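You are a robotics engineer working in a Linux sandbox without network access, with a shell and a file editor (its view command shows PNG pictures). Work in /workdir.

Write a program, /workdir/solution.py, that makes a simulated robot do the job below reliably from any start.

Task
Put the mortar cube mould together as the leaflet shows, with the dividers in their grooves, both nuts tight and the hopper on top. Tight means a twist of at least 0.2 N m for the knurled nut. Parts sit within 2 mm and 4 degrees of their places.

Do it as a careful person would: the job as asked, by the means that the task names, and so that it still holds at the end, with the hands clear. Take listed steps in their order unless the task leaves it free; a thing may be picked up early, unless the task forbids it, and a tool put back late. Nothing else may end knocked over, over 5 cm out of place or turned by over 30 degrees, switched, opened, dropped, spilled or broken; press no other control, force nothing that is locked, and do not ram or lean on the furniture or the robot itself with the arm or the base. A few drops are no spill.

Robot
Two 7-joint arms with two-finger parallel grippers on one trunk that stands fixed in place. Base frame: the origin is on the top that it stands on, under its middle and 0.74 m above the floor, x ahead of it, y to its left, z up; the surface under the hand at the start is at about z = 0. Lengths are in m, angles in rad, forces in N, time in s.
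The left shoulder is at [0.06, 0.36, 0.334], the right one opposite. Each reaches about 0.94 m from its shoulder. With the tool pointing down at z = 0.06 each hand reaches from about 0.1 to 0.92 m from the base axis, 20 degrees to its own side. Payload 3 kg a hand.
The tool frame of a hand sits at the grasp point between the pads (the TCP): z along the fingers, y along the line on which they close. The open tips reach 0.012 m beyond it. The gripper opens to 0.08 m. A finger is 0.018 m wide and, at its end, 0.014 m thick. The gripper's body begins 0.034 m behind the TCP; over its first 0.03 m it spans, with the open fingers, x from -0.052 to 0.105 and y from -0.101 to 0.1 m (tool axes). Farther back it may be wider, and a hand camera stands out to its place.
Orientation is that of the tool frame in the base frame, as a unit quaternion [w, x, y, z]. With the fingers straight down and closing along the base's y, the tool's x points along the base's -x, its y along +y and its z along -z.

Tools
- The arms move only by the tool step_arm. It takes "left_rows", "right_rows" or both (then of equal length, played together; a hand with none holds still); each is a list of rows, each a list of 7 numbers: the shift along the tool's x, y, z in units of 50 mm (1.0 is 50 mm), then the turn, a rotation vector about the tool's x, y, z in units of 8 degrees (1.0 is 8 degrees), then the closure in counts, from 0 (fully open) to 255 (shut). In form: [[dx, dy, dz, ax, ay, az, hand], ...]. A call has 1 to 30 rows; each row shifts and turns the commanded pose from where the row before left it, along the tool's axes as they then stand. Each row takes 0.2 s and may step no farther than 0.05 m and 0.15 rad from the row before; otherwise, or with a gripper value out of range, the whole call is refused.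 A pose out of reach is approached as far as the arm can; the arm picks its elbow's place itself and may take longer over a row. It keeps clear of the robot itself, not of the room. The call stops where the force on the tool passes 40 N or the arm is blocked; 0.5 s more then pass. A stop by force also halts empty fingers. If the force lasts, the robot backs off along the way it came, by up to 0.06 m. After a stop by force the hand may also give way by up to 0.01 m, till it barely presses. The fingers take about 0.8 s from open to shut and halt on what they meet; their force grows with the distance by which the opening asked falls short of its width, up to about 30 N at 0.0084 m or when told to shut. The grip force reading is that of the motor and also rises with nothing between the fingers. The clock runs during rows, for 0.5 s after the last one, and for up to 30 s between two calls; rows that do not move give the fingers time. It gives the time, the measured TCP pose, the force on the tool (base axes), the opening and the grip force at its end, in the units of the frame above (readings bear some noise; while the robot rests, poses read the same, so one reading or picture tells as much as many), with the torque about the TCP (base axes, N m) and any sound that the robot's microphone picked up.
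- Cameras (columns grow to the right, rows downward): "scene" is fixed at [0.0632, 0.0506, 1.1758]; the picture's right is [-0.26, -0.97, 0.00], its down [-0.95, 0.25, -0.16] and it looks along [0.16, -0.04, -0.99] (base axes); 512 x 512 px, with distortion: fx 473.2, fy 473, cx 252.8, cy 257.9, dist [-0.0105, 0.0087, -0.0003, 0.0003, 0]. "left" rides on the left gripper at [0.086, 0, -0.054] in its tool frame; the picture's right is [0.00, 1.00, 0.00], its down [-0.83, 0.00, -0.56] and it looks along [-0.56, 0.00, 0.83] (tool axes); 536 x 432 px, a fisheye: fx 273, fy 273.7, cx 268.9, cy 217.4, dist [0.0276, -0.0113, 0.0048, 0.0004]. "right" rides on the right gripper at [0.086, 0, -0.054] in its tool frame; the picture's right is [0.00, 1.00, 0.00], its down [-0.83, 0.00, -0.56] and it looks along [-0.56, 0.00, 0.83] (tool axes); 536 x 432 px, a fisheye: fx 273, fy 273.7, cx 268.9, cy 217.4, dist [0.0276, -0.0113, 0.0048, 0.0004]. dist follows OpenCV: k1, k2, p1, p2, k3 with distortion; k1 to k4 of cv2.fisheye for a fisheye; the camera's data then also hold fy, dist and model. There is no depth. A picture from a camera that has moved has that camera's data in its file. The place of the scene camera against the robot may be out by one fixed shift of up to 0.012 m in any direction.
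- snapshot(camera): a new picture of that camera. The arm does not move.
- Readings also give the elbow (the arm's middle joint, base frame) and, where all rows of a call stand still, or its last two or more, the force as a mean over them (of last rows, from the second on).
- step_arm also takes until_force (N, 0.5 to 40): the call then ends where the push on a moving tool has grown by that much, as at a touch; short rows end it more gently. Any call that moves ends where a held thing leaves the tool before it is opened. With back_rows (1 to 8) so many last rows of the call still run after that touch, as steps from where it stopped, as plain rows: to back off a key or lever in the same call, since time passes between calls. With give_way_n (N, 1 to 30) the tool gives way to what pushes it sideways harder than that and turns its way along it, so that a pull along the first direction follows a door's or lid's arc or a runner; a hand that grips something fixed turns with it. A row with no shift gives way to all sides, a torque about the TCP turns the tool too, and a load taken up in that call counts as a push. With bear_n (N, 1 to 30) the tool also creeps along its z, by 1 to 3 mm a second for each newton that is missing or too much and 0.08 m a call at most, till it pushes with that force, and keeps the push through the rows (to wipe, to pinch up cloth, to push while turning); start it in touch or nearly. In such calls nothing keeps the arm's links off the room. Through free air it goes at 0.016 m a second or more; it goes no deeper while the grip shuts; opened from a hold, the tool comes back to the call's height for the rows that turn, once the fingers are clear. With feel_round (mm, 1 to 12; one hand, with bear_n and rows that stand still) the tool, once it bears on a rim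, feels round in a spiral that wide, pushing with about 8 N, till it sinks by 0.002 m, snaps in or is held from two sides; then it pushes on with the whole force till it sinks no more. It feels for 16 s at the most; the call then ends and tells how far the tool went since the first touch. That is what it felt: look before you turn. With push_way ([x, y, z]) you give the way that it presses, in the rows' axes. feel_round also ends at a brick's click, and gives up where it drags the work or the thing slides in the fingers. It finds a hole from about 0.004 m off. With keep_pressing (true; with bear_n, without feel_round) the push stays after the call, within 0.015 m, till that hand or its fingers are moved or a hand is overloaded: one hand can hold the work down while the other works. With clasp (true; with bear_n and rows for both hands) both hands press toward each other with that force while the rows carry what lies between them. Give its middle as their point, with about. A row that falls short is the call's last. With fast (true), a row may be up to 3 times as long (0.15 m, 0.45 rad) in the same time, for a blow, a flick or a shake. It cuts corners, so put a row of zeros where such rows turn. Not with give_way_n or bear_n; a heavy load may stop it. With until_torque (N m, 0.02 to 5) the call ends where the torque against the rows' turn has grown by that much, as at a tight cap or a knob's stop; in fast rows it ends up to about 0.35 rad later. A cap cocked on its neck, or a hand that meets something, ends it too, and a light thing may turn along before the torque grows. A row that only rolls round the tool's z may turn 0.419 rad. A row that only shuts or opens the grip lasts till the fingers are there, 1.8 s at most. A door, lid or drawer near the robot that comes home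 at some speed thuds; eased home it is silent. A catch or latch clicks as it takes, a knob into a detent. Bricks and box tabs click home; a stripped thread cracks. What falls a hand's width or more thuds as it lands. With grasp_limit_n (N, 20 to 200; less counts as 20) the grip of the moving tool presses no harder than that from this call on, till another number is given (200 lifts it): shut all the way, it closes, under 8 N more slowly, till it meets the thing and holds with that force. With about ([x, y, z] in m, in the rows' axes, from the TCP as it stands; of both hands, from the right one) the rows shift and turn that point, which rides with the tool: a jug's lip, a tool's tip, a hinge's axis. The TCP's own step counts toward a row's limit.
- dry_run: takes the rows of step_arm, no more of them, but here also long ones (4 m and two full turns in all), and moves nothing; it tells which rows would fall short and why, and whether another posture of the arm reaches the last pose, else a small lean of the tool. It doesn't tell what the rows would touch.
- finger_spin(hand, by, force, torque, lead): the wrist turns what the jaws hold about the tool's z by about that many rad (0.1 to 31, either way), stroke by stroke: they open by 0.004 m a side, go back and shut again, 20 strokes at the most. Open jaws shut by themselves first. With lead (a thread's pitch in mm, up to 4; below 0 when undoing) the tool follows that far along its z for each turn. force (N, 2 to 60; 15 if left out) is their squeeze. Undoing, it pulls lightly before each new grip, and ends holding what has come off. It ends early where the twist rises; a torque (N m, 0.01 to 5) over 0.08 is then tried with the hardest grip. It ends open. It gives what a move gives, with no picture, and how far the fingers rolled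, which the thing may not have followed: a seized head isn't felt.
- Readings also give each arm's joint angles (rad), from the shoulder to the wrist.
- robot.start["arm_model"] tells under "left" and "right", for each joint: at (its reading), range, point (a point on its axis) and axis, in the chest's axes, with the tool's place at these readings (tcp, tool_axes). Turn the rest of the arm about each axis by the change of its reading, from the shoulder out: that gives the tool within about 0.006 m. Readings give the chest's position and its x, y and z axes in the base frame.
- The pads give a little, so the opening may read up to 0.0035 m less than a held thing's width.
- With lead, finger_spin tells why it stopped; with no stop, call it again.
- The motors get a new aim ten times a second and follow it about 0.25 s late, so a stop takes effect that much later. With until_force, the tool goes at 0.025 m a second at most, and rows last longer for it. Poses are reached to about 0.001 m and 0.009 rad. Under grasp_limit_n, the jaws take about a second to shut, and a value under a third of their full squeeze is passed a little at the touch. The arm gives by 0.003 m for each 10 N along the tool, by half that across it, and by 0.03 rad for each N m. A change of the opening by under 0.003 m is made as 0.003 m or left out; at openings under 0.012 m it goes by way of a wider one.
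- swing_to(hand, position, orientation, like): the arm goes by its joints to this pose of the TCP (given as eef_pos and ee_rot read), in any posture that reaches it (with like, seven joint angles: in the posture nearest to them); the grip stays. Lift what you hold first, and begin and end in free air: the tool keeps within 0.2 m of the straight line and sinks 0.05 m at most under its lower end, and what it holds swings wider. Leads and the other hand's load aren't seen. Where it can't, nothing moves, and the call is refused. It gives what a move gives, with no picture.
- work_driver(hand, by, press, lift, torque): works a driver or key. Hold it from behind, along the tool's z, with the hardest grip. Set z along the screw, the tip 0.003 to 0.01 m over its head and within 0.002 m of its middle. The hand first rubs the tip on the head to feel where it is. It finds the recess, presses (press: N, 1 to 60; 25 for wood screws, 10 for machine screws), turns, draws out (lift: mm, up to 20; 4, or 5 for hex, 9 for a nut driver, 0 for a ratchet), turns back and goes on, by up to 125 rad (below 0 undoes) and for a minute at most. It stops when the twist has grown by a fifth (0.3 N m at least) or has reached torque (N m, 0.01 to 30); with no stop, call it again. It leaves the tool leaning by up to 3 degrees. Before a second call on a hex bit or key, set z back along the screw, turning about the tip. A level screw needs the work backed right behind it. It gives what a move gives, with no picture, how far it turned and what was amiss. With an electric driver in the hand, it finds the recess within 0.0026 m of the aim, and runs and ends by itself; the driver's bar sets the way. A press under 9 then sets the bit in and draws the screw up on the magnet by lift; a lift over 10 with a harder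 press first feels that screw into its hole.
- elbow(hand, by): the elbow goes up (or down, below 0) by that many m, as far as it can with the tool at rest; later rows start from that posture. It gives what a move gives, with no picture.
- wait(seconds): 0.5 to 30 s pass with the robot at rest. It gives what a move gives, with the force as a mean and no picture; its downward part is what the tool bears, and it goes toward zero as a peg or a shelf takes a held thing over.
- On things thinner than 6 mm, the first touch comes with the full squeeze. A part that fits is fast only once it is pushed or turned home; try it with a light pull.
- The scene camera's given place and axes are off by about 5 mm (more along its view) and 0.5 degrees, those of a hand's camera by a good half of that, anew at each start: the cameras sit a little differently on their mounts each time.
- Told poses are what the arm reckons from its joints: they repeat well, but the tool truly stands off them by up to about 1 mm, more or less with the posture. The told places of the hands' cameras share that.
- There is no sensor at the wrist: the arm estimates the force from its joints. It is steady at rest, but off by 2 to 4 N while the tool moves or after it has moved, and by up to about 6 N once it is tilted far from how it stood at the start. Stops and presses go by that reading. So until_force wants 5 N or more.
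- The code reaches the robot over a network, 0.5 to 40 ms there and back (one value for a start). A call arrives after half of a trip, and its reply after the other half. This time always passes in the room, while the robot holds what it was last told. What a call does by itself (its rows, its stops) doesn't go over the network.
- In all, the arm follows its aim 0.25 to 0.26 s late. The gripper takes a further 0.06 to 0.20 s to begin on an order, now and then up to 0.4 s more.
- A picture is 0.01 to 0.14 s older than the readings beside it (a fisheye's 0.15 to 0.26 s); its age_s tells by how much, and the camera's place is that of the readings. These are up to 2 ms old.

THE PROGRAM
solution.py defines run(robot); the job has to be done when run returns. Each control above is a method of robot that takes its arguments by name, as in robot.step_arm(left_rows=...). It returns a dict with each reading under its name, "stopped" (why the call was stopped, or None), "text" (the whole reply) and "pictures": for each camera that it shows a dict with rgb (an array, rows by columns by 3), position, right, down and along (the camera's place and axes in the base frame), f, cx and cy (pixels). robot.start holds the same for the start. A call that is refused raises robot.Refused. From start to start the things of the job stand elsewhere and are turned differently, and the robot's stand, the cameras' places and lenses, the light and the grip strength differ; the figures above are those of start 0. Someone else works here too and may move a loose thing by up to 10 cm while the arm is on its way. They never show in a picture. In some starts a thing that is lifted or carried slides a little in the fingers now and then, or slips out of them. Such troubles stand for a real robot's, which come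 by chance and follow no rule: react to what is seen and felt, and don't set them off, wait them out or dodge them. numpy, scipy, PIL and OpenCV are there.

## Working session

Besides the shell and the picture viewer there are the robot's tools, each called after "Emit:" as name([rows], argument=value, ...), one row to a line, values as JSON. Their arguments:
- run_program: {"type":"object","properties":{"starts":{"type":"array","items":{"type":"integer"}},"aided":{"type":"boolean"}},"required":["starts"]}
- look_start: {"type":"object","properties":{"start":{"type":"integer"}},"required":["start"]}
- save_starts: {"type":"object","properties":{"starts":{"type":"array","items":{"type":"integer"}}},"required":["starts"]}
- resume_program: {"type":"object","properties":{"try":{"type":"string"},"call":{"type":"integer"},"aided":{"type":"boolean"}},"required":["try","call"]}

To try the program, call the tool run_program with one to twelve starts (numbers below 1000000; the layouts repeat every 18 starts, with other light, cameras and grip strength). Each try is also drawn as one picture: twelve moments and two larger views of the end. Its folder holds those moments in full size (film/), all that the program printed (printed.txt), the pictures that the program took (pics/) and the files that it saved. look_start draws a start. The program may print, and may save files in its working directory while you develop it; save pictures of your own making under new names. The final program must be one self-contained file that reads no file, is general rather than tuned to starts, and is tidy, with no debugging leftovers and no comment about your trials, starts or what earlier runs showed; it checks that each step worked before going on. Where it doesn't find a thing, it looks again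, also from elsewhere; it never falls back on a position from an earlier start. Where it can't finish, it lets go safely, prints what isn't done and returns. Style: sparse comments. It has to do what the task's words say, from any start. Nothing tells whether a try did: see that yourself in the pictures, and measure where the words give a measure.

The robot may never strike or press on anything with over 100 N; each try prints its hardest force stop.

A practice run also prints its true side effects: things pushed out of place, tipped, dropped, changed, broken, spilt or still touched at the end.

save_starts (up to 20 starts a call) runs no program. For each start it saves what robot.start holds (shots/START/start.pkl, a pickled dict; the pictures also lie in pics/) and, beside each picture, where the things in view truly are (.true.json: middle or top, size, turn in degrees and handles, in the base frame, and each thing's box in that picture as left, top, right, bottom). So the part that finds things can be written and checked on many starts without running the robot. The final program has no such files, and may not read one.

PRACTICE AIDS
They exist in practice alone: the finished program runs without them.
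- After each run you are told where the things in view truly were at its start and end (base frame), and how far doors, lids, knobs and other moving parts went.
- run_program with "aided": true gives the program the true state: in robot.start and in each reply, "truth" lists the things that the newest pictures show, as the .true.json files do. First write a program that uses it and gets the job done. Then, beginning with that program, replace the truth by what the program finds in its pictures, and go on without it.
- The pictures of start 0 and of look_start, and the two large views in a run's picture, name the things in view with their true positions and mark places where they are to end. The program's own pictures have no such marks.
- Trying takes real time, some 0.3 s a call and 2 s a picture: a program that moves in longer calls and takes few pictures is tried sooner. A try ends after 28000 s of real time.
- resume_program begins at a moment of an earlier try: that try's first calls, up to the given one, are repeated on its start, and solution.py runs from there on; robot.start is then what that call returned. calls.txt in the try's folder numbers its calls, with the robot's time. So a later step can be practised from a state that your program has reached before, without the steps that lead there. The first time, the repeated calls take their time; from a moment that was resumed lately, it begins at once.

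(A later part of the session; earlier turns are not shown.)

Emit:
run_program(starts=[133,150,151,152,153,154,155,156,157,158,159,166])

```text
start 133: the program ran to its end; ended at 1350 s after 952 calls; force stops 0; side effects: none; picture: runs/042_start133/film.png
truly, at the start (base frame, m): mould base middle [0.375, -0.057, 0.038], turned 114.0 degrees; mould middle wall middle [0.193, 0.007, 0.02], turned -77.0 degrees; mould side wall middle [0.079, 0.146, 0.02], turned -63.0 degrees; mould side wall middle [0.23, -0.266, 0.02], turned -80.0 degrees; mould divider middle [0.273, 0.23, 0.026], turned -90.0 degrees; mould divider middle [0.273, 0.192, 0.026], turned -90.0 degrees; mould divider middle [0.273, 0.154, 0.026], turned -90.0 degrees; mould divider middle [0.273, 0.116, 0.026], turned -90.0 degrees; clamp bar middle [0.442, 0.194, 0.009], turned 0.0 degrees; mould divider middle [0.387, -0.277, 0.026], turned -80.0 degrees; mould divider middle [0.394, -0.315, 0.026], turned -80.0 degrees; mould divider middle [0.401, -0.352, 0.026], turned -80.0 degrees; mould divider middle [0.408, -0.389, 0.026], turned -80.0 degrees; clamp bar middle [0.352, 0.285, 0.009], turned -150.0 degrees; filling hopper middle [0.543, -0.308, 0.02], turned -62.0 degrees; knurled nut middle [0.243, 0.348, 0.009], turned 175.0 degrees
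truly, at the end (base frame, m): mould base middle [0.375, -0.057, 0.038], turned 114.0 degrees; mould middle wall middle [0.374, -0.058, 0.035], turned -65.0 degrees; mould side wall middle [0.424, -0.035, 0.035], turned 115.0 degrees; mould side wall middle [0.325, -0.08, 0.035], turned -66.0 degrees; mould divider middle [0.369, 0.019, 0.035], turned 115.0 degrees; mould divider middle [0.429, -0.112, 0.035], turned -65.0 degrees; mould divider middle [0.34, -0.047, 0.035], turned -65.0 degrees; mould divider middle [0.36, -0.091, 0.035], turned 115.0 degrees; clamp bar middle [0.334, 0.031, 0.056], turned 115.0 degrees; mould divider middle [0.32, -0.004, 0.035], turned 115.0 degrees; mould divider middle [0.38, -0.135, 0.035], turned -65.0 degrees; mould divider middle [0.389, -0.025, 0.035], turned 115.0 degrees; mould divider middle [0.409, -0.068, 0.035], turned -65.0 degrees; clamp bar middle [0.415, -0.147, 0.056], turned -65.0 degrees; filling hopper middle [0.374, -0.057, 0.068], turned 115.0 degrees; knurled nut middle [0.415, -0.147, 0.074], turned -149.0 degrees
Setback: the divider has slid in the fingers.
Setback: the divider slipped out of the fingers.
A nut is drawn up with 0.23 N m.
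A nut is drawn up with 0.24 N m.
The mould is put together.

start 150: the program ran to its end; ended at 1199 s after 806 calls; force stops 0; side effects: none; picture: runs/042_start150/film.png
truly, at the start (base frame, m): mould base middle [0.328, 0.091, 0.038], turned -101.0 degrees; mould middle wall middle [0.163, 0.009, 0.02], turned -93.0 degrees; mould side wall middle [0.007, 0.188, 0.02], turned -49.0 degrees; mould side wall middle [0.252, -0.173, 0.02], turned 94.0 degrees; mould divider middle [0.233, 0.416, 0.026], turned -90.0 degrees; mould divider middle [0.234, 0.378, 0.026], turned -90.0 degrees; mould divider middle [0.234, 0.34, 0.026], turned -90.0 degrees; mould divider middle [0.234, 0.302, 0.026], turned -90.0 degrees; clamp bar middle [0.353, 0.307, 0.009], turned -119.0 degrees; mould divider middle [0.101, -0.007, 0.026], turned -94.0 degrees; mould divider middle [0.098, -0.045, 0.026], turned -94.0 degrees; mould divider middle [0.096, -0.082, 0.026], turned -94.0 degrees; mould divider middle [0.094, -0.12, 0.026], turned -94.0 degrees; clamp bar middle [0.459, 0.477, 0.009], turned 141.0 degrees; filling hopper middle [0.42, -0.262, 0.02], turned -4.0 degrees; knurled nut middle [0.349, 0.425, 0.009], turned 110.0 degrees
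truly, at the end (base frame, m): mould base middle [0.327, 0.091, 0.038], turned -100.0 degrees; mould middle wall middle [0.328, 0.091, 0.035], turned -100.0 degrees; mould side wall middle [0.274, 0.101, 0.035], turned -101.0 degrees; mould side wall middle [0.381, 0.082, 0.035], turned 80.0 degrees; mould divider middle [0.297, 0.073, 0.035], turned 80.0 degrees; mould divider middle [0.314, 0.167, 0.035], turned 80.0 degrees; mould divider middle [0.341, 0.016, 0.035], turned -100.0 degrees; mould divider middle [0.359, 0.11, 0.035], turned -101.0 degrees; clamp bar middle [0.346, 0.188, 0.056], turned -101.0 degrees; mould divider middle [0.288, 0.026, 0.035], turned 79.0 degrees; mould divider middle [0.305, 0.12, 0.035], turned 80.0 degrees; mould divider middle [0.35, 0.063, 0.035], turned -100.0 degrees; mould divider middle [0.367, 0.157, 0.035], turned -101.0 degrees; clamp bar middle [0.31, -0.004, 0.056], turned -100.0 degrees; filling hopper middle [0.328, 0.091, 0.068], turned -101.0 degrees; knurled nut middle [0.345, 0.188, 0.074], turned 100.0 degrees
A nut is drawn up with 0.36 N m.
A nut is drawn up with 0.43 N m.
The mould is put together.

start 151: the program ran to its end; ended at 1091 s after 745 calls; force stops 0; side effects: none; picture: runs/042_start151/film.png
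truly, at the start (base frame, m): mould base middle [0.375, -0.057, 0.038], turned 114.0 degrees; mould middle wall middle [0.193, 0.007, 0.02], turned -77.0 degrees; mould side wall middle [0.23, -0.266, 0.02], turned -80.0 degrees; mould divider middle [0.273, 0.23, 0.026], turned -90.0 degrees; mould divider middle [0.273, 0.192, 0.026], turned -90.0 degrees; mould divider middle [0.273, 0.154, 0.026], turned -90.0 degrees; mould divider middle [0.273, 0.116, 0.026], turned -90.0 degrees; clamp bar middle [0.442, 0.194, 0.009], turned 0.0 degrees; mould divider middle [0.387, -0.277, 0.026], turned -80.0 degrees; mould divider middle [0.394, -0.315, 0.026], turned -80.0 degrees; mould divider middle [0.401, -0.352, 0.026], turned -80.0 degrees; mould divider middle [0.408, -0.389, 0.026], turned -80.0 degrees; clamp bar middle [0.352, 0.285, 0.009], turned -150.0 degrees; filling hopper middle [0.543, -0.308, 0.02], turned -62.0 degrees; knurled nut middle [0.243, 0.348, 0.009], turned 175.0 degrees; leaflet middle [0.653, 0.054, 0.133], turned -84.0 degrees
truly, at the end (base frame, m): mould base middle [0.375, -0.057, 0.038], turned 115.0 degrees; mould middle wall middle [0.374, -0.057, 0.035], turned -66.0 degrees; mould side wall middle [0.424, -0.035, 0.035], turned 115.0 degrees; mould side wall middle [0.325, -0.08, 0.035], turned -66.0 degrees; mould divider middle [0.36, -0.09, 0.035], turned -66.0 degrees; mould divider middle [0.429, -0.112, 0.035], turned -65.0 degrees; mould divider middle [0.369, 0.019, 0.035], turned -65.0 degrees; mould divider middle [0.32, -0.003, 0.035], turned 114.0 degrees; clamp bar middle [0.415, -0.146, 0.056], turned -65.0 degrees; mould divider middle [0.34, -0.047, 0.035], turned 115.0 degrees; mould divider middle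 [0.38, -0.134, 0.035], turned -65.0 degrees; mould divider middle [0.389, -0.024, 0.035], turned -66.0 degrees; mould divider middle [0.409, -0.068, 0.035], turned -66.0 degrees; clamp bar middle [0.334, 0.032, 0.056], turned 114.0 degrees; filling hopper middle [0.374, -0.056, 0.068], turned 114.0 degrees; knurled nut middle [0.415, -0.147, 0.074], turned -158.0 degrees
A nut is drawn up with 0.38 N m.
A nut is drawn up with 0.50 N m.
The mould is put together.

start 152: the program ran to its end; ended at 1105 s after 752 calls; force stops 0; side effects: none; picture: runs/042_start152/film.png
truly, at the start (base frame, m): mould base middle [0.348, 0.07, 0.038], turned 55.0 degrees; mould middle wall middle [0.18, 0.015, 0.02], turned -80.0 degrees; mould side wall middle [0.009, 0.171, 0.02], turned 176.0 degrees; mould side wall middle [0.204, -0.302, 0.02], turned 139.0 degrees; mould divider middle [0.23, 0.398, 0.026], turned -79.0 degrees; mould divider middle [0.237, 0.361, 0.026], turned -79.0 degrees; mould divider middle [0.244, 0.324, 0.026], turned -79.0 degrees; mould divider middle [0.252, 0.286, 0.026], turned -79.0 degrees; clamp bar middle [0.352, 0.246, 0.009], turned -75.0 degrees; mould divider middle [0.331, -0.117, 0.026], turned -79.0 degrees; mould divider middle [0.338, -0.154, 0.026], turned -79.0 degrees; mould divider middle [0.345, -0.192, 0.026], turned -79.0 degrees; mould divider middle [0.352, -0.229, 0.026], turned -79.0 degrees; clamp bar middle [0.414, 0.519, 0.009], turned -132.0 degrees; filling hopper middle [0.508, -0.213, 0.02], turned -169.0 degrees; knurled nut middle [0.444, 0.327, 0.009], turned -149.0 degrees
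truly, at the end (base frame, m): mould base middle [0.348, 0.07, 0.038], turned 55.0 degrees; mould middle wall middle [0.348, 0.07, 0.035], turned -125.0 degrees; mould side wall middle [0.393, 0.039, 0.035], turned 55.0 degrees; mould side wall middle [0.304, 0.101, 0.035], turned -125.0 degrees; mould divider middle [0.329, -0.005, 0.035], turned -125.0 degrees; mould divider middle [0.357, 0.035, 0.035], turned -125.0 degrees; mould divider middle [0.384, 0.074, 0.035], turned -124.0 degrees; mould divider middle [0.412, 0.113, 0.035], turned -125.0 degrees; clamp bar middle [0.404, 0.151, 0.056], turned -125.0 degrees; mould divider middle [0.367, 0.144, 0.035], turned -125.0 degrees; mould divider middle [0.34, 0.105, 0.035], turned 55.0 degrees; mould divider middle [0.312, 0.066, 0.035], turned 55.0 degrees; mould divider middle [0.285, 0.026, 0.035], turned -125.0 degrees; clamp bar middle [0.292, -0.011, 0.056], turned -125.0 degrees; filling hopper middle [0.348, 0.07, 0.068], turned 55.0 degrees; knurled nut middle [0.404, 0.151, 0.074], turned -10.0 degrees
A nut is drawn up with 0.46 N m.
A nut is drawn up with 0.44 N m.
The mould is put together.

start 153: the program ran to its end; ended at 1082 s after 754 calls; force stops 0; side effects: none; picture: runs/042_start153/film.png
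truly, at the start (base frame, m): mould base middle [0.371, -0.099, 0.038], turned -1.0 degrees; mould middle wall middle [0.175, -0.107, 0.02], turned -85.0 degrees; mould side wall middle [0.16, 0.174, 0.02], turned -91.0 degrees; mould side wall middle [0.109, -0.112, 0.02], turned 100.0 degrees; mould divider middle [0.328, 0.164, 0.026], turned -65.0 degrees; mould divider middle [0.344, 0.129, 0.026], turned -65.0 degrees; mould divider middle [0.361, 0.095, 0.026], turned -65.0 degrees; mould divider middle [0.377, 0.061, 0.026], turned -65.0 degrees; clamp bar middle [0.575, 0.248, 0.009], turned -171.0 degrees; mould divider middle [0.299, -0.284, 0.026], turned -101.0 degrees; mould divider middle [0.292, -0.322, 0.026], turned -101.0 degrees; mould divider middle [0.285, -0.359, 0.026], turned -101.0 degrees; mould divider middle [0.278, -0.396, 0.026], turned -101.0 degrees; clamp bar middle [0.471, 0.064, 0.009], turned -14.0 degrees; filling hopper middle [0.419, -0.34, 0.02], turned -92.0 degrees; knurled nut middle [0.319, 0.309, 0.009], turned -158.0 degrees
truly, at the end (base frame, m): mould base middle [0.371, -0.099, 0.038], turned -1.0 degrees; mould middle wall middle [0.372, -0.099, 0.035], turned -2.0 degrees; mould side wall middle [0.37, -0.153, 0.035], turned -1.0 degrees; mould side wall middle [0.373, -0.045, 0.035], turned 179.0 degrees; mould divider middle [0.301, -0.07, 0.035], turned -1.0 degrees; mould divider middle [0.397, -0.072, 0.035], turned 179.0 degrees; mould divider middle [0.445, -0.075, 0.035], turned 179.0 degrees; mould divider middle [0.349, -0.072, 0.035], turned 179.0 degrees; clamp bar middle [0.273, -0.097, 0.056], turned 178.0 degrees; mould divider middle [0.347, -0.126, 0.035], turned -2.0 degrees; mould divider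 middle [0.299, -0.124, 0.035], turned 178.0 degrees; mould divider middle [0.395, -0.127, 0.035], turned 178.0 degrees; clamp bar middle [0.47, -0.102, 0.056], turned -1.0 degrees; filling hopper middle [0.371, -0.099, 0.068], turned -2.0 degrees; knurled nut middle [0.273, -0.097, 0.074], turned 117.0 degrees; knurled nut middle [0.469, -0.101, 0.074], turned 176.0 degrees
A nut is drawn up with 0.34 N m.
A nut is drawn up with 0.31 N m.
The mould is put together.

start 154: the program ran to its end; ended at 1403 s after 856 calls; force stops 0; side effects: none; picture: runs/042_start154/film.png
truly, at the start (base frame, m): mould base middle [0.427, 0.004, 0.038], turned -94.0 degrees; mould middle wall middle [0.157, -0.08, 0.02], turned 89.0 degrees; mould side wall middle [0.234, 0.243, 0.02], turned -84.0 degrees; mould side wall middle [0.259, -0.129, 0.02], turned -89.0 degrees; mould divider middle [0.315, 0.284, 0.026], turned -74.0 degrees; mould divider middle [0.325, 0.247, 0.026], turned -74.0 degrees; mould divider middle [0.335, 0.211, 0.026], turned -74.0 degrees; mould divider middle [0.346, 0.174, 0.026], turned -74.0 degrees; clamp bar middle [0.352, 0.393, 0.009], turned -99.0 degrees; mould divider middle [0.326, -0.176, 0.026], turned -85.0 degrees; mould divider middle [0.33, -0.213, 0.026], turned -85.0 degrees; mould divider middle [0.333, -0.251, 0.026], turned -85.0 degrees; mould divider middle [0.336, -0.289, 0.026], turned -85.0 degrees; filling hopper middle [0.484, -0.265, 0.02], turned -88.0 degrees; knurled nut middle [0.143, 0.193, 0.009], turned 13.0 degrees; knurled nut middle [0.461, 0.268, 0.009], turned 168.0 degrees
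truly, at the end (base frame, m): mould base middle [0.427, 0.004, 0.038], turned -94.0 degrees; mould middle wall middle [0.427, 0.004, 0.035], turned 86.0 degrees; mould side wall middle [0.481, 0.0, 0.035], turned 86.0 degrees; mould side wall middle [0.373, 0.008, 0.035], turned -94.0 degrees; mould divider middle [0.399, -0.017, 0.035], turned 86.0 degrees; mould divider middle [0.395, -0.066, 0.035], turned -94.0 degrees; mould divider middle [0.405, 0.078, 0.035], turned -94.0 degrees; mould divider middle [0.449, -0.069, 0.035], turned -94.0 degrees; clamp bar middle [0.421, -0.094, 0.056], turned -94.0 degrees; mould divider middle [0.456, 0.026, 0.035], turned 86.0 degrees; mould divider middle [0.452, -0.022, 0.035], turned -94.0 degrees; mould divider middle [0.459, 0.074, 0.035], turned 86.0 degrees; mould divider middle [0.401, 0.03, 0.035], turned -94.0 degrees; clamp bar middle [0.434, 0.102, 0.056], turned -94.0 degrees; filling hopper middle [0.427, 0.004, 0.068], turned -94.0 degrees; knurled nut middle [0.42, -0.093, 0.074], turned -30.0 degrees
Setback: no free way for the right arm.
A nut is drawn up with 0.39 N m.
A nut is drawn up with 0.39 N m.
The mould is put together.

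start 155: the program ran to its end; ended at 1550 s after 1045 calls; force stops 0; side effects: none; picture: runs/042_start155/film.png
truly, at the start (base frame, m): mould base middle [0.427, -0.075, 0.038], turned -97.0 degrees; mould middle wall middle [0.136, -0.073, 0.02], turned 178.0 degrees; mould side wall middle [0.145, 0.106, 0.02], turned -15.0 degrees; mould side wall middle [0.51, -0.445, 0.02], turned -178.0 degrees; mould divider middle [0.294, 0.199, 0.026], turned -86.0 degrees; mould divider middle [0.297, 0.161, 0.026], turned -86.0 degrees; mould divider middle [0.3, 0.123, 0.026], turned -86.0 degrees; mould divider middle [0.302, 0.086, 0.026], turned -86.0 degrees; clamp bar middle [0.449, 0.321, 0.009], turned 169.0 degrees; mould divider middle [0.28, -0.285, 0.026], turned -81.0 degrees; mould divider middle [0.286, -0.323, 0.026], turned -81.0 degrees; mould divider middle [0.292, -0.36, 0.026], turned -81.0 degrees; mould divider middle [0.298, -0.398, 0.026], turned -81.0 degrees; clamp bar middle [0.431, 0.216, 0.009], turned -77.0 degrees; filling hopper middle [0.444, -0.328, 0.02], turned -86.0 degrees; knurled nut middle [0.173, 0.241, 0.009], turned -129.0 degrees
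truly, at the end (base frame, m): mould base middle [0.427, -0.075, 0.038], turned -97.0 degrees; mould middle wall middle [0.427, -0.075, 0.035], turned 83.0 degrees; mould side wall middle [0.374, -0.068, 0.035], turned -97.0 degrees; mould side wall middle [0.481, -0.082, 0.035], turned 83.0 degrees; mould divider middle [0.458, -0.055, 0.035], turned 83.0 degrees; mould divider middle [0.397, -0.096, 0.035], turned -97.0 degrees; mould divider middle [0.409, 0.0, 0.035], turned 83.0 degrees; mould divider middle [0.464, -0.007, 0.035], turned -97.0 degrees; clamp bar middle [0.415, -0.173, 0.056], turned 83.0 degrees; mould divider middle [0.445, -0.15, 0.035], turned 83.0 degrees; mould divider middle [0.452, -0.102, 0.035], turned -98.0 degrees; mould divider middle [0.404, -0.048, 0.035], turned 82.0 degrees; clamp bar middle [0.44, 0.023, 0.056], turned -97.0 degrees; filling hopper middle [0.428, -0.075, 0.068], turned 83.0 degrees; knurled nut middle [0.415, -0.172, 0.074], turned 153.0 degrees; knurled nut middle [0.44, 0.022, 0.074], turned -164.0 degrees
Setback: the divider slipped out of the fingers.
Setback: the divider has slid in the fingers.
Setback: the clamp bar is not where it was.
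A nut is drawn up with 0.27 N m.
Setback: the nut slipped out of the fingers.
A nut is drawn up with 0.28 N m.
The mould is put together.

start 156: the program ran to its end; ended at 1116 s after 748 calls; force stops 0; side effects: none; picture: runs/042_start156/film.png
truly, at the start (base frame, m): mould base middle [0.391, 0.224, 0.038], turned -86.0 degrees; mould middle wall middle [0.251, 0.217, 0.02], turned 89.0 degrees; mould side wall middle [0.171, 0.563, 0.02], turned 133.0 degrees; mould side wall middle [0.221, -0.16, 0.02], turned 98.0 degrees; mould divider middle [0.37, 0.508, 0.026], turned -97.0 degrees; mould divider middle [0.365, 0.47, 0.026], turned -97.0 degrees; mould divider middle [0.36, 0.433, 0.026], turned -97.0 degrees; mould divider middle [0.355, 0.395, 0.026], turned -97.0 degrees; clamp bar middle [0.129, 0.222, 0.009], turned -86.0 degrees; mould divider middle [0.313, 0.022, 0.026], turned -86.0 degrees; mould divider middle [0.316, -0.015, 0.026], turned -86.0 degrees; mould divider middle [0.319, -0.053, 0.026], turned -86.0 degrees; mould divider middle [0.322, -0.091, 0.026], turned -86.0 degrees; clamp bar middle [0.523, 0.518, 0.009], turned -143.0 degrees; filling hopper middle [0.508, -0.116, 0.02], turned -170.0 degrees; knurled nut middle [0.448, 0.418, 0.009], turned -78.0 degrees
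truly, at the end (base frame, m): mould base middle [0.391, 0.224, 0.038], turned -86.0 degrees; mould middle wall middle [0.392, 0.224, 0.035], turned -86.0 degrees; mould side wall middle [0.338, 0.221, 0.035], turned -86.0 degrees; mould side wall middle [0.445, 0.227, 0.035], turned 94.0 degrees; mould divider middle [0.37, 0.151, 0.035], turned 94.0 degrees; mould divider middle [0.367, 0.198, 0.035], turned -86.0 degrees; mould divider middle [0.363, 0.246, 0.035], turned -86.0 degrees; mould divider middle [0.361, 0.294, 0.035], turned -86.0 degrees; clamp bar middle [0.386, 0.323, 0.056], turned 94.0 degrees; mould divider middle [0.423, 0.154, 0.035], turned -86.0 degrees; mould divider middle [0.42, 0.202, 0.035], turned -86.0 degrees; mould divider middle [0.414, 0.298, 0.035], turned 94.0 degrees; mould divider middle [0.417, 0.25, 0.035], turned -87.0 degrees; clamp bar middle [0.398, 0.126, 0.056], turned -86.0 degrees; filling hopper middle [0.392, 0.224, 0.068], turned 94.0 degrees; knurled nut middle [0.385, 0.322, 0.074], turned -155.0 degrees
A nut is drawn up with 0.49 N m.
A nut is drawn up with 0.39 N m.
The mould is put together.

start 157: the program ran to its end; ended at 1308 s after 932 calls; force stops 0; side effects: none; picture: runs/042_start157/film.png
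truly, at the start (base frame, m): mould base middle [0.44, -0.185, 0.038], turned -178.0 degrees; mould middle wall middle [0.23, -0.25, 0.02], turned -99.0 degrees; mould side wall middle [0.14, 0.109, 0.02], turned -23.0 degrees; mould side wall middle [0.238, -0.498, 0.02], turned 102.0 degrees; mould divider middle [0.397, 0.17, 0.026], turned -97.0 degrees; mould divider middle [0.392, 0.132, 0.026], turned -97.0 degrees; mould divider middle [0.387, 0.095, 0.026], turned -97.0 degrees; mould divider middle [0.382, 0.057, 0.026], turned -97.0 degrees; clamp bar middle [0.574, 0.204, 0.009], turned -76.0 degrees; mould divider middle [0.369, -0.341, 0.026], turned -85.0 degrees; mould divider middle [0.373, -0.379, 0.026], turned -85.0 degrees; mould divider middle [0.376, -0.417, 0.026], turned -85.0 degrees; mould divider middle [0.38, -0.455, 0.026], turned -85.0 degrees; clamp bar middle [0.61, 0.155, 0.009], turned 96.0 degrees; filling hopper middle [0.503, -0.363, 0.02], turned -88.0 degrees; knurled nut middle [0.281, 0.098, 0.009], turned -130.0 degrees
truly, at the end (base frame, m): mould base middle [0.44, -0.184, 0.038], turned -178.0 degrees; mould middle wall middle [0.44, -0.185, 0.035], turned -178.0 degrees; mould side wall middle [0.442, -0.239, 0.035], turned 2.0 degrees; mould side wall middle [0.438, -0.131, 0.035], turned -178.0 degrees; mould divider middle [0.465, -0.211, 0.035], turned 2.0 degrees; mould divider middle [0.417, -0.213, 0.035], turned -178.0 degrees; mould divider middle [0.513, -0.209, 0.035], turned 2.0 degrees; mould divider middle [0.367, -0.161, 0.035], turned -177.0 degrees; clamp bar middle [0.342, -0.189, 0.056], turned -178.0 degrees; mould divider middle [0.369, -0.215, 0.035], turned -178.0 degrees; mould divider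 middle [0.511, -0.155, 0.035], turned 3.0 degrees; mould divider middle [0.415, -0.159, 0.035], turned -177.0 degrees; mould divider middle [0.463, -0.157, 0.035], turned 3.0 degrees; clamp bar middle [0.538, -0.181, 0.056], turned -178.0 degrees; filling hopper middle [0.441, -0.185, 0.068], turned 2.0 degrees; knurled nut middle [0.342, -0.189, 0.074], turned -161.0 degrees
A nut is drawn up with 0.25 N m.
A nut is drawn up with 0.24 N m.
The mould is put together.

start 158: the program ran to its end; ended at 1054 s after 718 calls; force stops 0; side effects: none; picture: runs/042_start158/film.png
truly, at the start (base frame, m): mould base middle [0.402, 0.063, 0.038], turned -107.0 degrees; mould middle wall middle [0.248, 0.124, 0.02], turned -99.0 degrees; mould side wall middle [0.483, 0.486, 0.02], turned -174.0 degrees; mould divider middle [0.37, 0.356, 0.026], turned -111.0 degrees; mould divider middle [0.356, 0.32, 0.026], turned -111.0 degrees; mould divider middle [0.343, 0.285, 0.026], turned -111.0 degrees; mould divider middle [0.329, 0.249, 0.026], turned -111.0 degrees; clamp bar middle [0.245, 0.42, 0.009], turned 171.0 degrees; mould divider middle [0.278, -0.135, 0.026], turned -109.0 degrees; mould divider middle [0.266, -0.171, 0.026], turned -109.0 degrees; mould divider middle [0.253, -0.206, 0.026], turned -109.0 degrees; mould divider middle [0.24, -0.242, 0.026], turned -109.0 degrees; clamp bar middle [0.503, 0.231, 0.009], turned 67.0 degrees; filling hopper middle [0.415, -0.239, 0.02], turned 49.0 degrees; knurled nut middle [0.538, 0.303, 0.009], turned 129.0 degrees; knurled nut middle [0.642, 0.279, 0.009], turned 135.0 degrees
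truly, at the end (base frame, m): mould base middle [0.401, 0.063, 0.038], turned -107.0 degrees; mould middle wall middle [0.401, 0.063, 0.035], turned 72.0 degrees; mould side wall middle [0.35, 0.079, 0.035], turned -108.0 degrees; mould side wall middle [0.453, 0.046, 0.035], turned 72.0 degrees; mould divider middle [0.368, 0.048, 0.035], turned -107.0 degrees; mould divider middle [0.397, 0.139, 0.035], turned -108.0 degrees; mould divider middle [0.382, 0.094, 0.035], turned -107.0 degrees; mould divider middle [0.354, 0.003, 0.035], turned -107.0 degrees; clamp bar middle [0.432, 0.156, 0.056], turned 73.0 degrees; mould divider middle [0.406, -0.014, 0.035], turned -107.0 degrees; mould divider middle [0.449, 0.123, 0.035], turned 73.0 degrees; mould divider middle [0.42, 0.032, 0.035], turned 73.0 degrees; mould divider middle [0.435, 0.077, 0.035], turned -107.0 degrees; clamp bar middle [0.372, -0.031, 0.056], turned -107.0 degrees; filling hopper middle [0.402, 0.063, 0.068], turned -108.0 degrees; knurled nut middle [0.431, 0.157, 0.073], turned 155.0 degrees
A nut is drawn up with 0.53 N m.
A nut is drawn up with 0.53 N m.
The mould is put together.

start 159: the program ran to its end; ended at 1523 s after 1027 calls; force stops 0; side effects: none; picture: runs/042_start159/film.png
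truly, at the start (base frame, m): mould base middle [0.425, 0.218, 0.038], turned -103.0 degrees; mould middle wall middle [0.273, 0.277, 0.02], turned -92.0 degrees; mould side wall middle [0.138, 0.494, 0.02], turned -32.0 degrees; mould side wall middle [0.157, 0.091, 0.02], turned -124.0 degrees; mould divider middle [0.302, 0.544, 0.026], turned -83.0 degrees; mould divider middle [0.307, 0.507, 0.026], turned -83.0 degrees; mould divider middle [0.311, 0.469, 0.026], turned -83.0 degrees; mould divider middle [0.316, 0.431, 0.026], turned -83.0 degrees; clamp bar middle [0.432, 0.455, 0.009], turned -80.0 degrees; mould divider middle [0.28, 0.029, 0.026], turned -83.0 degrees; mould divider middle [0.285, -0.009, 0.026], turned -83.0 degrees; mould divider middle [0.29, -0.047, 0.026], turned -83.0 degrees; mould divider middle [0.295, -0.084, 0.026], turned -83.0 degrees; clamp bar middle [0.466, 0.545, 0.009], turned 87.0 degrees; filling hopper middle [0.449, -0.059, 0.02], turned -70.0 degrees; knurled nut middle [0.173, 0.244, 0.009], turned 165.0 degrees
truly, at the end (base frame, m): mould base middle [0.425, 0.218, 0.038], turned -103.0 degrees; mould middle wall middle [0.425, 0.218, 0.035], turned 77.0 degrees; mould side wall middle [0.372, 0.231, 0.035], turned -103.0 degrees; mould side wall middle [0.478, 0.206, 0.035], turned 77.0 degrees; mould divider middle [0.457, 0.236, 0.035], turned -103.0 degrees; mould divider middle [0.467, 0.283, 0.035], turned -103.0 degrees; mould divider middle [0.404, 0.248, 0.035], turned -103.0 degrees; mould divider middle [0.415, 0.294, 0.035], turned -103.0 degrees; clamp bar middle [0.447, 0.314, 0.056], turned 77.0 degrees; mould divider middle [0.383, 0.154, 0.035], turned -103.0 degrees; mould divider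 middle [0.394, 0.201, 0.035], turned 77.0 degrees; mould divider middle [0.435, 0.142, 0.035], turned -103.0 degrees; mould divider middle [0.446, 0.189, 0.035], turned 77.0 degrees; clamp bar middle [0.403, 0.123, 0.056], turned 77.0 degrees; filling hopper middle [0.425, 0.218, 0.068], turned 77.0 degrees; knurled nut middle [0.447, 0.314, 0.074], turned 77.0 degrees
Setback: the left hand did not get through: stopped in row 1 (left hand): the arm was blocked (arm near the robot's body); the commanded pose is now the measured one.
Setback: the side wall slipped out of the fingers.
Setback: the side wall slipped out of the fingers.
Setback: the divider slipped out of the fingers.
Setback: the clamp bar is not where it was.
A nut is drawn up with 0.24 N m.
A nut is drawn up with 0.26 N m.
The mould is put together.

start 166: the program ran to its end; ended at 1546 s after 950 calls; force stops 1, the hardest at 40 N; side effects: none; picture: runs/042_start166/film.png
truly, at the start (base frame, m): mould base middle [0.302, 0.294, 0.038], turned 150.0 degrees; mould middle wall middle [0.057, 0.136, 0.02], turned 103.0 degrees; mould side wall middle [0.044, 0.618, 0.02], turned 121.0 degrees; mould side wall middle [0.199, -0.141, 0.02], turned -152.0 degrees; mould divider middle [0.19, 0.567, 0.026], turned -84.0 degrees; mould divider middle [0.194, 0.529, 0.026], turned -84.0 degrees; mould divider middle [0.198, 0.492, 0.026], turned -84.0 degrees; mould divider middle [0.202, 0.454, 0.026], turned -84.0 degrees; clamp bar middle [0.268, 0.642, 0.009], turned 12.0 degrees; mould divider middle [0.291, 0.076, 0.026], turned -80.0 degrees; mould divider middle [0.297, 0.039, 0.026], turned -80.0 degrees; mould divider middle [0.304, 0.001, 0.026], turned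 -80.0 degrees; mould divider middle [0.311, -0.036, 0.026], turned -80.0 degrees; clamp bar middle [0.319, 0.507, 0.009], turned -104.0 degrees; filling hopper middle [0.537, 0.007, 0.02], turned 86.0 degrees; knurled nut middle [0.181, 0.703, 0.009], turned -95.0 degrees
truly, at the end (base frame, m): mould base middle [0.317, 0.263, 0.038], turned 134.0 degrees; mould middle wall middle [0.317, 0.264, 0.035], turned 134.0 degrees; mould side wall middle [0.278, 0.226, 0.035], turned -46.0 degrees; mould side wall middle [0.356, 0.301, 0.035], turned 134.0 degrees; mould divider middle [0.354, 0.266, 0.035], turned -46.0 degrees; mould divider middle [0.32, 0.3, 0.035], turned -46.0 degrees; mould divider middle [0.286, 0.334, 0.035], turned -46.0 degrees; clamp bar middle [0.385, 0.194, 0.056], turned 134.0 degrees; mould divider middle [0.315, 0.228, 0.035], turned -46.0 degrees; mould divider middle [0.248, 0.296, 0.035], turned -46.0 degrees; mould divider middle [0.281, 0.262, 0.035], turned 134.0 degrees; clamp bar middle [0.249, 0.334, 0.056], turned -46.0 degrees; filling hopper middle [0.317, 0.264, 0.068], turned 134.0 degrees; knurled nut middle [0.386, 0.193, 0.074], turned -159.0 degrees; knurled nut middle [0.249, 0.333, 0.074], turned 39.0 degrees
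Setback: the divider has slid in the fingers.
Setback: the clamp bar slipped out of the fingers.
A nut is drawn up with 0.44 N m.
A nut is drawn up with 0.44 N m.
The mould is put together.
```

```bash
cd /workdir && cp -r src tmp/src_042 && grep -B7 -A3 "TROUBLE" runs/042_start154/log.txt | cut -c1-220 | head -14; echo; grep -m1 -B6 -A5 "TROUBLE" runs/042_start159/log.txt | cut -c1-220; echo; grep '^##' runs/042_start159/log.txt | head -24 | cut -c1-170; echo; for r in runs/042_*; do echo -n "$r $(grep -c '^# stroke 0.6' $r/log.txt); "; done
```

```text
snap s125 left
## hunt clamp bar s122+4 [53.1 220.0 0.0][-0.0 -0.0 1.2] up [0.00 -0.00 1.00] 0.80 cpu 4
## shoved None clamp bar [58.3 216.8 0.0][0.0 0.0 -2.3] [53.1 220.0 0.0][-0.0 -0.0 1.2]
## c502 plan shove clamp bar right [-75.7 198.4 19.4][-74.0 -131.3 -21.2] [95.0 1.9 0.0] [143.1 221.8 0.0][0.0 0.0 1.2] cpu 30
c503 814s swing_to l n=0  p=[332.7 230.3 397.5] F=[0.6 0.7 0.0] Tz=-0.03 w=0.0396 J=[0.14 -0.64 0.18 2.45 0.20 1.61 -0.24] dq=0.01
c504 816s swing_to l n=0  p=[328.7 544.5 617.1] F=[0.9 1.4 0.5] Tz=-0.02 w=0.0396 J=[-0.57 -0.60 -0.02 1.90 -0.01 1.84 -0.59] dq=0.03
## shoved Blocked('no free way for the right arm') clamp bar [143.1 221.8 0.0][0.0 0.0 1.2] [53.1 220.0 0.0][-0.0 -0.0 1.2]
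## c504 TROUBLE Blocked('no free way for the right arm')
## c504 plan shove clamp bar right [-75.6 193.4 19.3][-141.6 79.9 35.3] [95.0 1.9 0.0] [141.9 229.4 0.0][0.0 0.0 7.6] cpu 35
c505 849s swing_to r n=0  p=[693.3 -178.0 492.2] F=[0.8 -1.7 1.0] Tz=0.53 w=0.0378 J=[0.32 -0.02 0.05 1.94 -1.07 0.71 0.44] dq=0.08
c506 852s swing_to r n=0  p=[55.2 193.2 106.9] F=[0.6 0.9 -2.7] Tz=0.02 w=0.0378 J=[1.38 0.56 -0.07 2.00 -2.06 -0.43 1.40] dq=0.07

# confirm side wall  [138.0 493.3 0.0][-0.0 0.0 -31.7] [0.97 1280.30]
c130 234s step_arm l n=6 until_force=10 p=[97.8 516.8 61.3] F=[0.0 -0.2 1.4] Tz=0.1 w=0.045
c131 235s wait l n=0 seconds=0.5 p=[97.9 516.8 61.5] F=[0.0 -0.5 1.5] Tz=0.1 w=0.045
snap s034 left
# confirm side wall  [138.0 493.3 -0.0][-0.0 -0.0 -31.7] [0.99 1174.99]
c133 236s step_arm l n=1 until_force=10 p=[97.9 516.8 61.5] F=[-0.2 0.0 0.7] Tz=0.15 w=0.045 | stopped in row 1 (left hand): the arm was blocked (arm near the robot's body); the commanded pose is now the measured one
## c133 TROUBLE Trouble("the left hand did not get through: stopped in row 1 (left hand): the arm was blocked (arm near the robot's body); the commanded pose is now the measured one")
c134 238s step_arm l n=7  p=[150.0 547.9 119.7] F=[-0.4 -0.3 0.9] Tz=0.01 w=0.045
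## c134 plan side wall left 6.1 from [138 493] grasp [-46 0] pitch 10 skew -25 to [320.0 640.0 0.0][0.0 0.0 0.0] cpu 36
c135 272s swing_to l n=0  p=[150.7 547.2 119.4] F=[0.0 0.0 2.4] Tz=-0.02 w=0.045 J=[-0.78 0.08 -0.59 2.74 -2.79 -0.49 -2.69] dq=0.20
c136 273s wait l n=0 seconds=0.5 p=[150.7 547.2 119.4] F=[-0.1 -0.2 2.3] Tz=-0.01 w=0.045
snap s035 left

## label None base yaw -103
## c59 plan middle wall right 0.2 from [272 277] grasp [0 0] pitch 0 skew 0 seat [0 0] cpu 1
## seated middle wall  [0.4 0.0 -0.0][0.2 -0.1 -0.0] [0.99 871.94]
## c91 plan side wall right 0.9 from [156 91] grasp [0 0] pitch 0 skew 0 seat [0 54] cpu 2
## seated side wall  [0.4 0.0 0.3][-0.1 -0.1 0.0] [1.00 799.03]
## c120 plan side wall left 5.7 from [137 493] grasp [-46 0] pitch -10 skew -25 to [320.0 640.0 0.0][0.0 0.0 0.0] cpu 32
## c133 TROUBLE Trouble("the left hand did not get through: stopped in row 1 (left hand): the arm was blocked (arm near the robot's body); the commanded pose is now the m
## c134 plan side wall left 6.1 from [138 493] grasp [-46 0] pitch 10 skew -25 to [320.0 640.0 0.0][0.0 0.0 0.0] cpu 36
## c147 TROUBLE Missing('the side wall slipped out of the fingers')
## hunt side wall s39+2 [121.3 479.6 0.0][-0.0 0.0 -56.3] up [-0.00 -0.00 1.00] 0.99 cpu 3
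## c156 plan side wall left 5.7 from [121 480] grasp [-46 0] pitch 10 skew 0 seat [0 -54] cpu 1
## c172 TROUBLE Missing('the side wall slipped out of the fingers')
## hunt side wall s45+5 [160.3 505.5 0.0][-0.0 0.0 -60.5] up [0.00 -0.00 1.00] 0.90 cpu 6
## hunt divider s45+5 [306.0 506.6 5.9][0.0 0.0 -173.2] up [-0.00 -0.00 1.00] 0.85 cpu 6
## c192 plan side wall left 3.9 from [160 506] grasp [-24 0] pitch -10 skew 0 seat [0 -54] cpu 4
## seated side wall  [0.2 -0.1 -0.1][-0.2 -0.1 -0.1] [1.00 756.85]
## c234 plan divider left 1.7 from [306 507] grasp [0 0] pitch 10 skew 0 seat [-72 27] cpu 6
## seated divider  [-0.2 -0.1 0.1][-0.0 -0.0 -0.0] [0.98 167.92]
## c263 plan divider left 0.5 from [302 544] grasp [0 0] pitch 10 skew 0 seat [-24 27] cpu 7
## seated divider  [-0.5 0.3 -0.1][0.2 0.0 0.5] [1.00 182.43]
## c291 plan divider left 1.0 from [295 -83] grasp [0 0] pitch 0 skew 0 seat [24 27] cpu 17
## seated divider  [-0.1 0.1 0.0][0.0 -0.1 -0.1] [0.65 165.23]
## c320 plan divider left 1.0 from [290 -46] grasp [0 0] pitch 0 skew 0 seat [72 27] cpu 16
## seated divider  [0.4 0.5 0.2][0.5 -0.0 0.1] [0.57 218.63]

runs/042_start133 28; runs/042_start150 8; runs/042_start151 6; runs/042_start152 6; runs/042_start153 12; runs/042_start154 6; runs/042_start155 23; runs/042_start156 6; runs/042_start157 28; runs/042_start158 6; runs/042_start159 28; runs/042_start166 6; 
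```

```bash
cd /workdir && grep -n '#\|"""' src/[a-f]*.py | sed 's/^src\///; s/  */ /g' | cut -c1-190; grep -n "open(\|import \|print(" src/*.py | cut -c1-140
```

```text
a_geom.py:1:"""Assembles the six-gang mortar cube mould with two arms and their hand cameras."""
a_geom.py:17:# ---------------------------------------------------------------- frames
a_geom.py:105: """Boxes (for sight lines and clearance) and edges (for fitting) of a rigid thing, given in mm."""
a_geom.py:126: """The middle of the largest box."""
a_geom.py:130: """Takes in another shape whose frame T lies square to this one's."""
a_geom.py:174: """Edge points, with those of round rods moved to the outline seen from eye."""
a_geom.py:184: """Which points lie behind one of the boxes, whose frame is T."""
b_shapes.py:3:# ---------------------------------------------------------------- the kit and the hand, in mm
b_shapes.py:32: """A wall with grooves in none of its faces, in the +y one or in both."""
b_shapes.py:78: """A knurled head with chamfered rims on a narrower collar."""
b_shapes.py:108: """The sheet on its stand: x runs from its foot to the back; the stand is taken as stairs."""
b_shapes.py:126: """The pose of a part centred on the origin, lying on the face that is lowest in the given pose."""
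b_shapes.py:135: """The same place of a part, with its top upward if it is alike both ways up."""
b_shapes.py:144: """The pose with the lowest face made level and the middle kept."""
b_shapes.py:155: """Where a part comes to rest that is let go on the bench."""
b_shapes.py:171:# A finger from its pad outward: half width, from and to along the closing line, from and to along the tool.
c_view.py:3:# ---------------------------------------------------------------- pictures and edge fitting
c_view.py:6: """A shape at a pose: in the base frame, or in the tool frame of the hand that holds it."""
c_view.py:22: """Shifts it and turns it about its own origin, along the axes in which its pose is given."""
c_view.py:41: """A hand camera's picture, its fisheye lens and what of the robot is in the way."""
c_view.py:84: """Which points fall on the picture with no part of the robot before them."""
c_view.py:106: """The edges of a thing that a view should show, and the picture's steps across them."""
c_view.py:151: """Shift of each point across its edge, per step of the thing and of the camera."""
c_view.py:174: """The share of a thing's edges that the views show in place, and their length in pixels.
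c_view.py:176: The edges that fix it along each axis on which it may have moved count apart, and the worst share is given."""
c_view.py:187: """Moves a thing by the one of the steps (six numbers each) that lays it on most edges."""
c_view.py:207: """All steps within (range, pitch) on each of six axes; None keeps an axis still."""
c_view.py:213: """Lays the edges of things on the pictures' edges; free lists (thing, six standard deviations).
c_view.py:215: With trim_sigma, the mount of the views' camera is fitted as well. Returns the covariance."""
c_viewfind.py:3:# ---------------------------------------------------------------- finding things by colour and outline
c_viewfind.py:10: """How well colours fit a material; they come as logarithms against the bench's colour."""
c_viewfind.py:21:# Seen from above: material, height, half sizes of the patch and of its hole, width of the band round it (mm).
c_viewfind.py:38: """The colours on a level grid, each from the views that look most steeply at it; and where they are known."""
c_viewfind.py:65: """Places (score, x, y, yaw) within the area where a patch stands out from the band round it."""
c_viewfind.py:112: """The views that show a thing best."""
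c_viewfind.py:121: """Finds the exact place of a thing that stands level and is known roughly."""
c_viewfind.py:137: """Corrects a camera's mount so that its views agree on where the patches of colour are."""
c_viewfind.py:163: """Corrects a camera's mount so that its views agree on the edges of the things, till it no longer changes."""
c_viewfind.py:173: """How plainly the +y and the -y face of a wall show grooves."""
c_viewfind.py:186: """How much more patterned the middle of the base's -y face is than its flanks; None if it is hidden."""
c_viewfind.py:207: """Up to count things of a kind that stand in the area, apart from the things known."""
c_viewfind.py:239: """Finds how a held thing lies in the fingers, where it may have slid down or swung; returns the support."""
c_viewhunt.py:3:# ---------------------------------------------------------------- finding a part that may lie any way
c_viewhunt.py:18: """For each direction, how far every pixel is from an edge that none of the known things explains."""
c_viewhunt.py:33: """Breeds poses of a part, starting where its colour shows, till they fit the stray edges of several views."""
c_viewhunt.py:57: """Which cells of the space each view looks into, and the cells in which all see the part's colour."""
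c_viewhunt.py:74: """Some of the edge points seen from a direction, their tangents, and the length that each stands for."""
c_viewhunt.py:132: """Whether the place is free of the bench and the known things."""
c_viewhunt.py:144: """The pose that fits best, also when the part is turned over, and how well the views bear it out."""
d_arm.py:3:# ---------------------------------------------------------------- arm kinematics and clearance
d_arm.py:8:# Balls round the links of the right arm, stretched upright: link, place from its joint, radius.
d_arm.py:32: """Kinematics of one arm; the left one is the mirror image of the right."""
d_arm.py:40: """Origins (n, 8, 3) and axes (n, 8, 3, 3) of the pedestal and the links; the last is the tool."""
d_arm.py:65: """Postures that reach a tool pose, spread over the arm's freedom."""
d_arm.py:85: """Takes postures to a nearby tool pose by the least motion; also tells which of them arrive."""
d_arm.py:106: """Turned boxes, each with the room that has to be left round it."""
d_arm.py:119: """The gap left by each row of balls."""
d_arm.py:125: """The gap left by the boxes at each of the poses, by separating axes."""
e_robot.py:3:# ---------------------------------------------------------------- moving an arm
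e_robot.py:14: """A step did not work out."""
e_robot.py:18: """An arm cannot go where it was to go."""
e_robot.py:22: """A thing was looked for everywhere in vain."""
e_robot.py:26: """A held thing no longer lies in the fingers as it was planned."""
e_robot.py:30: """A thing is not where it was."""
e_robot.py:38: """What one arm has to keep clear of."""
e_robot.py:93: """The least gap of postures on the way: the hand points downward and stays over all that could be moved."""
e_robot.py:102: """How awkward postures are; infinite where they are not allowed."""
e_robot.py:109: """The best posture at the last of the tool poses from which straight moves pass all: (cost, posture)."""
e_robot.py:133: """A way by the joints between two postures, grown as two trees; the room left tapers off toward the ends."""
e_robot.py:165: """A tree is a list of ways from its root; returns the way that now leads nearest to the target."""
e_robot.py:202: """One arm with its gripper and camera."""
e_robot.py:236: """A cost for tool poses like those at which something went wrong."""
e_robot.py:265: """Rows of three decimals, each of which makes up for the rounding of those before it."""
e_robot.py:278: """Goes straight through the tool poses; returns why it did not arrive, or None."""
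e_robot.py:291: """Goes gently through poses at which nothing should be touched."""
e_robot.py:300: """Bears down on a rim and circles till what is held sinks in."""
e_robot.py:321: """Goes by the joints, in pieces that keep the tool close to the path that was checked.
e_robot.py:323: A piece that is refused is cut up, and a short one is felt along in rows."""
f_plan.py:3:# ---------------------------------------------------------------- where and how to take hold
f_plan.py:9: """A tool pose in a part's frame. Fingers that close askew turn the part square to them."""
f_plan.py:32: """How a kind of part is gripped and put in, in mm and degrees; mouth is the height at which it first touches.
f_plan.py:34: Grasps that are not steady enough to fit the part serve to fetch it out to a better place."""
f_plan.py:50: """Grasps for a part that is not upright, each with a cost and a way to stand it down.
f_plan.py:52: It gets a quarter turn about the closing line, onto its foot or its end; failing that it is only carried."""
f_plan.py:92:# Pushes along x: with the shut fingers, or with one finger of the open hand.
f_plan.py:123: """How near points lie to the pedestals and the mast, or to what is behind them."""
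f_plan.py:130: """How an arm gets to a part and away again: the cost, the opening, the way and the posture at its end."""
f_plan.py:157: """Ways to free air as (cost, shifts), the plain one first; each begins by lifting the fingers clear."""
f_plan.py:198: """The longest stroke that the open hand can make round a nut, and the tool pose in its middle."""
f_plan.py:219: """Which arm takes which thing how, and to which seat or else to which place on the bench."""
f_plan.py:227: """The poses that a thing takes while a point of it is pushed along; its friction acts at about the radius."""
f_plan.py:237: """A push that slides a thing to where the hands have more room, never toward the robot.
f_plan.py:239: With an origin, the thing has to stay close to that pose."""
f_plan.py:273: """Whether a hand can get at every seat of the base."""
f_plan.py:280: """Chooses what to do next for one step of the leaflet."""
f_plan.py:291: """The best seat for a grasp, and the reach for it."""
f_plan.py:315: """Free places on the bench, roomy and near ones first, where a grasp can stand the thing as goal says."""
f_plan.py:332: """The best ways to take up a part that lies at the pose: (cost, arm, thing, grasp, goal, reach)."""
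f_plan.py:346: """A plan that takes a part to a place from where it can be fitted, or that helps to right it."""
f_plan.py:358: """A plan for a thing that is in the hand, as it lies there."""
f_plan.py:374: """A plan that takes away a loose part that lies close to the thing."""
src/a_geom.py:2:import copy
src/a_geom.py:3:import functools
src/a_geom.py:4:import itertools
src/a_geom.py:6:import cv2
src/a_geom.py:7:import numpy as np
src/a_geom.py:8:from scipy.optimize import least_squares
src/a_geom.py:9:from scipy.spatial import cKDTree
src/a_geom.py:10:from scipy.spatial.transform import Rotation
src/g_job.py:451:                print(f"A nut is drawn up with {nut.twist:.2f} N m.")
src/g_job.py:528:                print(f"Setback: {trouble}.")
src/g_job.py:562:        print(f"Not done: {job.undone()}." if job.undone() else "The mould is put together.")
src/g_job.py:564:        print(f"Stopped. Not done: {job.undone()}.")
src/g_job.py:570:            print(f"The hands could not be taken all the way back: {trouble}.")
```

View /workdir/runs/042_start159/film.png

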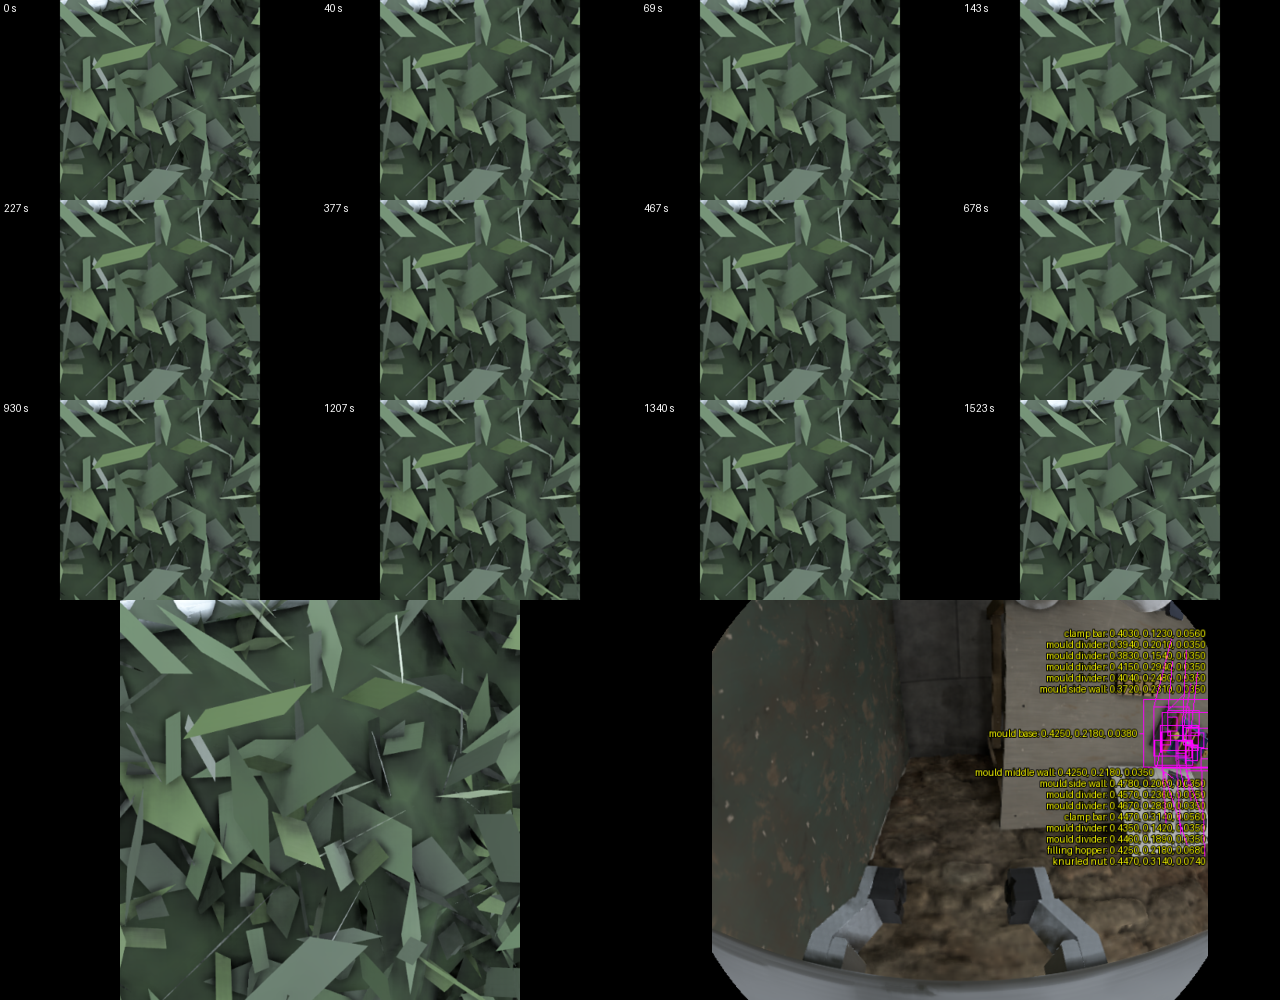

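```bash
cd /workdir && cat src/*.py > solution.py && python -m py_compile solution.py && python tmp/lint.py solution.py && awk 'length>120' solution.py; grep -n -i -E "open\(|pickle|_log|truth|/workdir|debug|trial run" solution.py; wc -l solution.py; md5sum solution.py
```

```text
unused globals []
unused methods []
unused attrs set()
2508 solution.py
187c7d6c8610224010a299b125bc9e6c  solution.py
```

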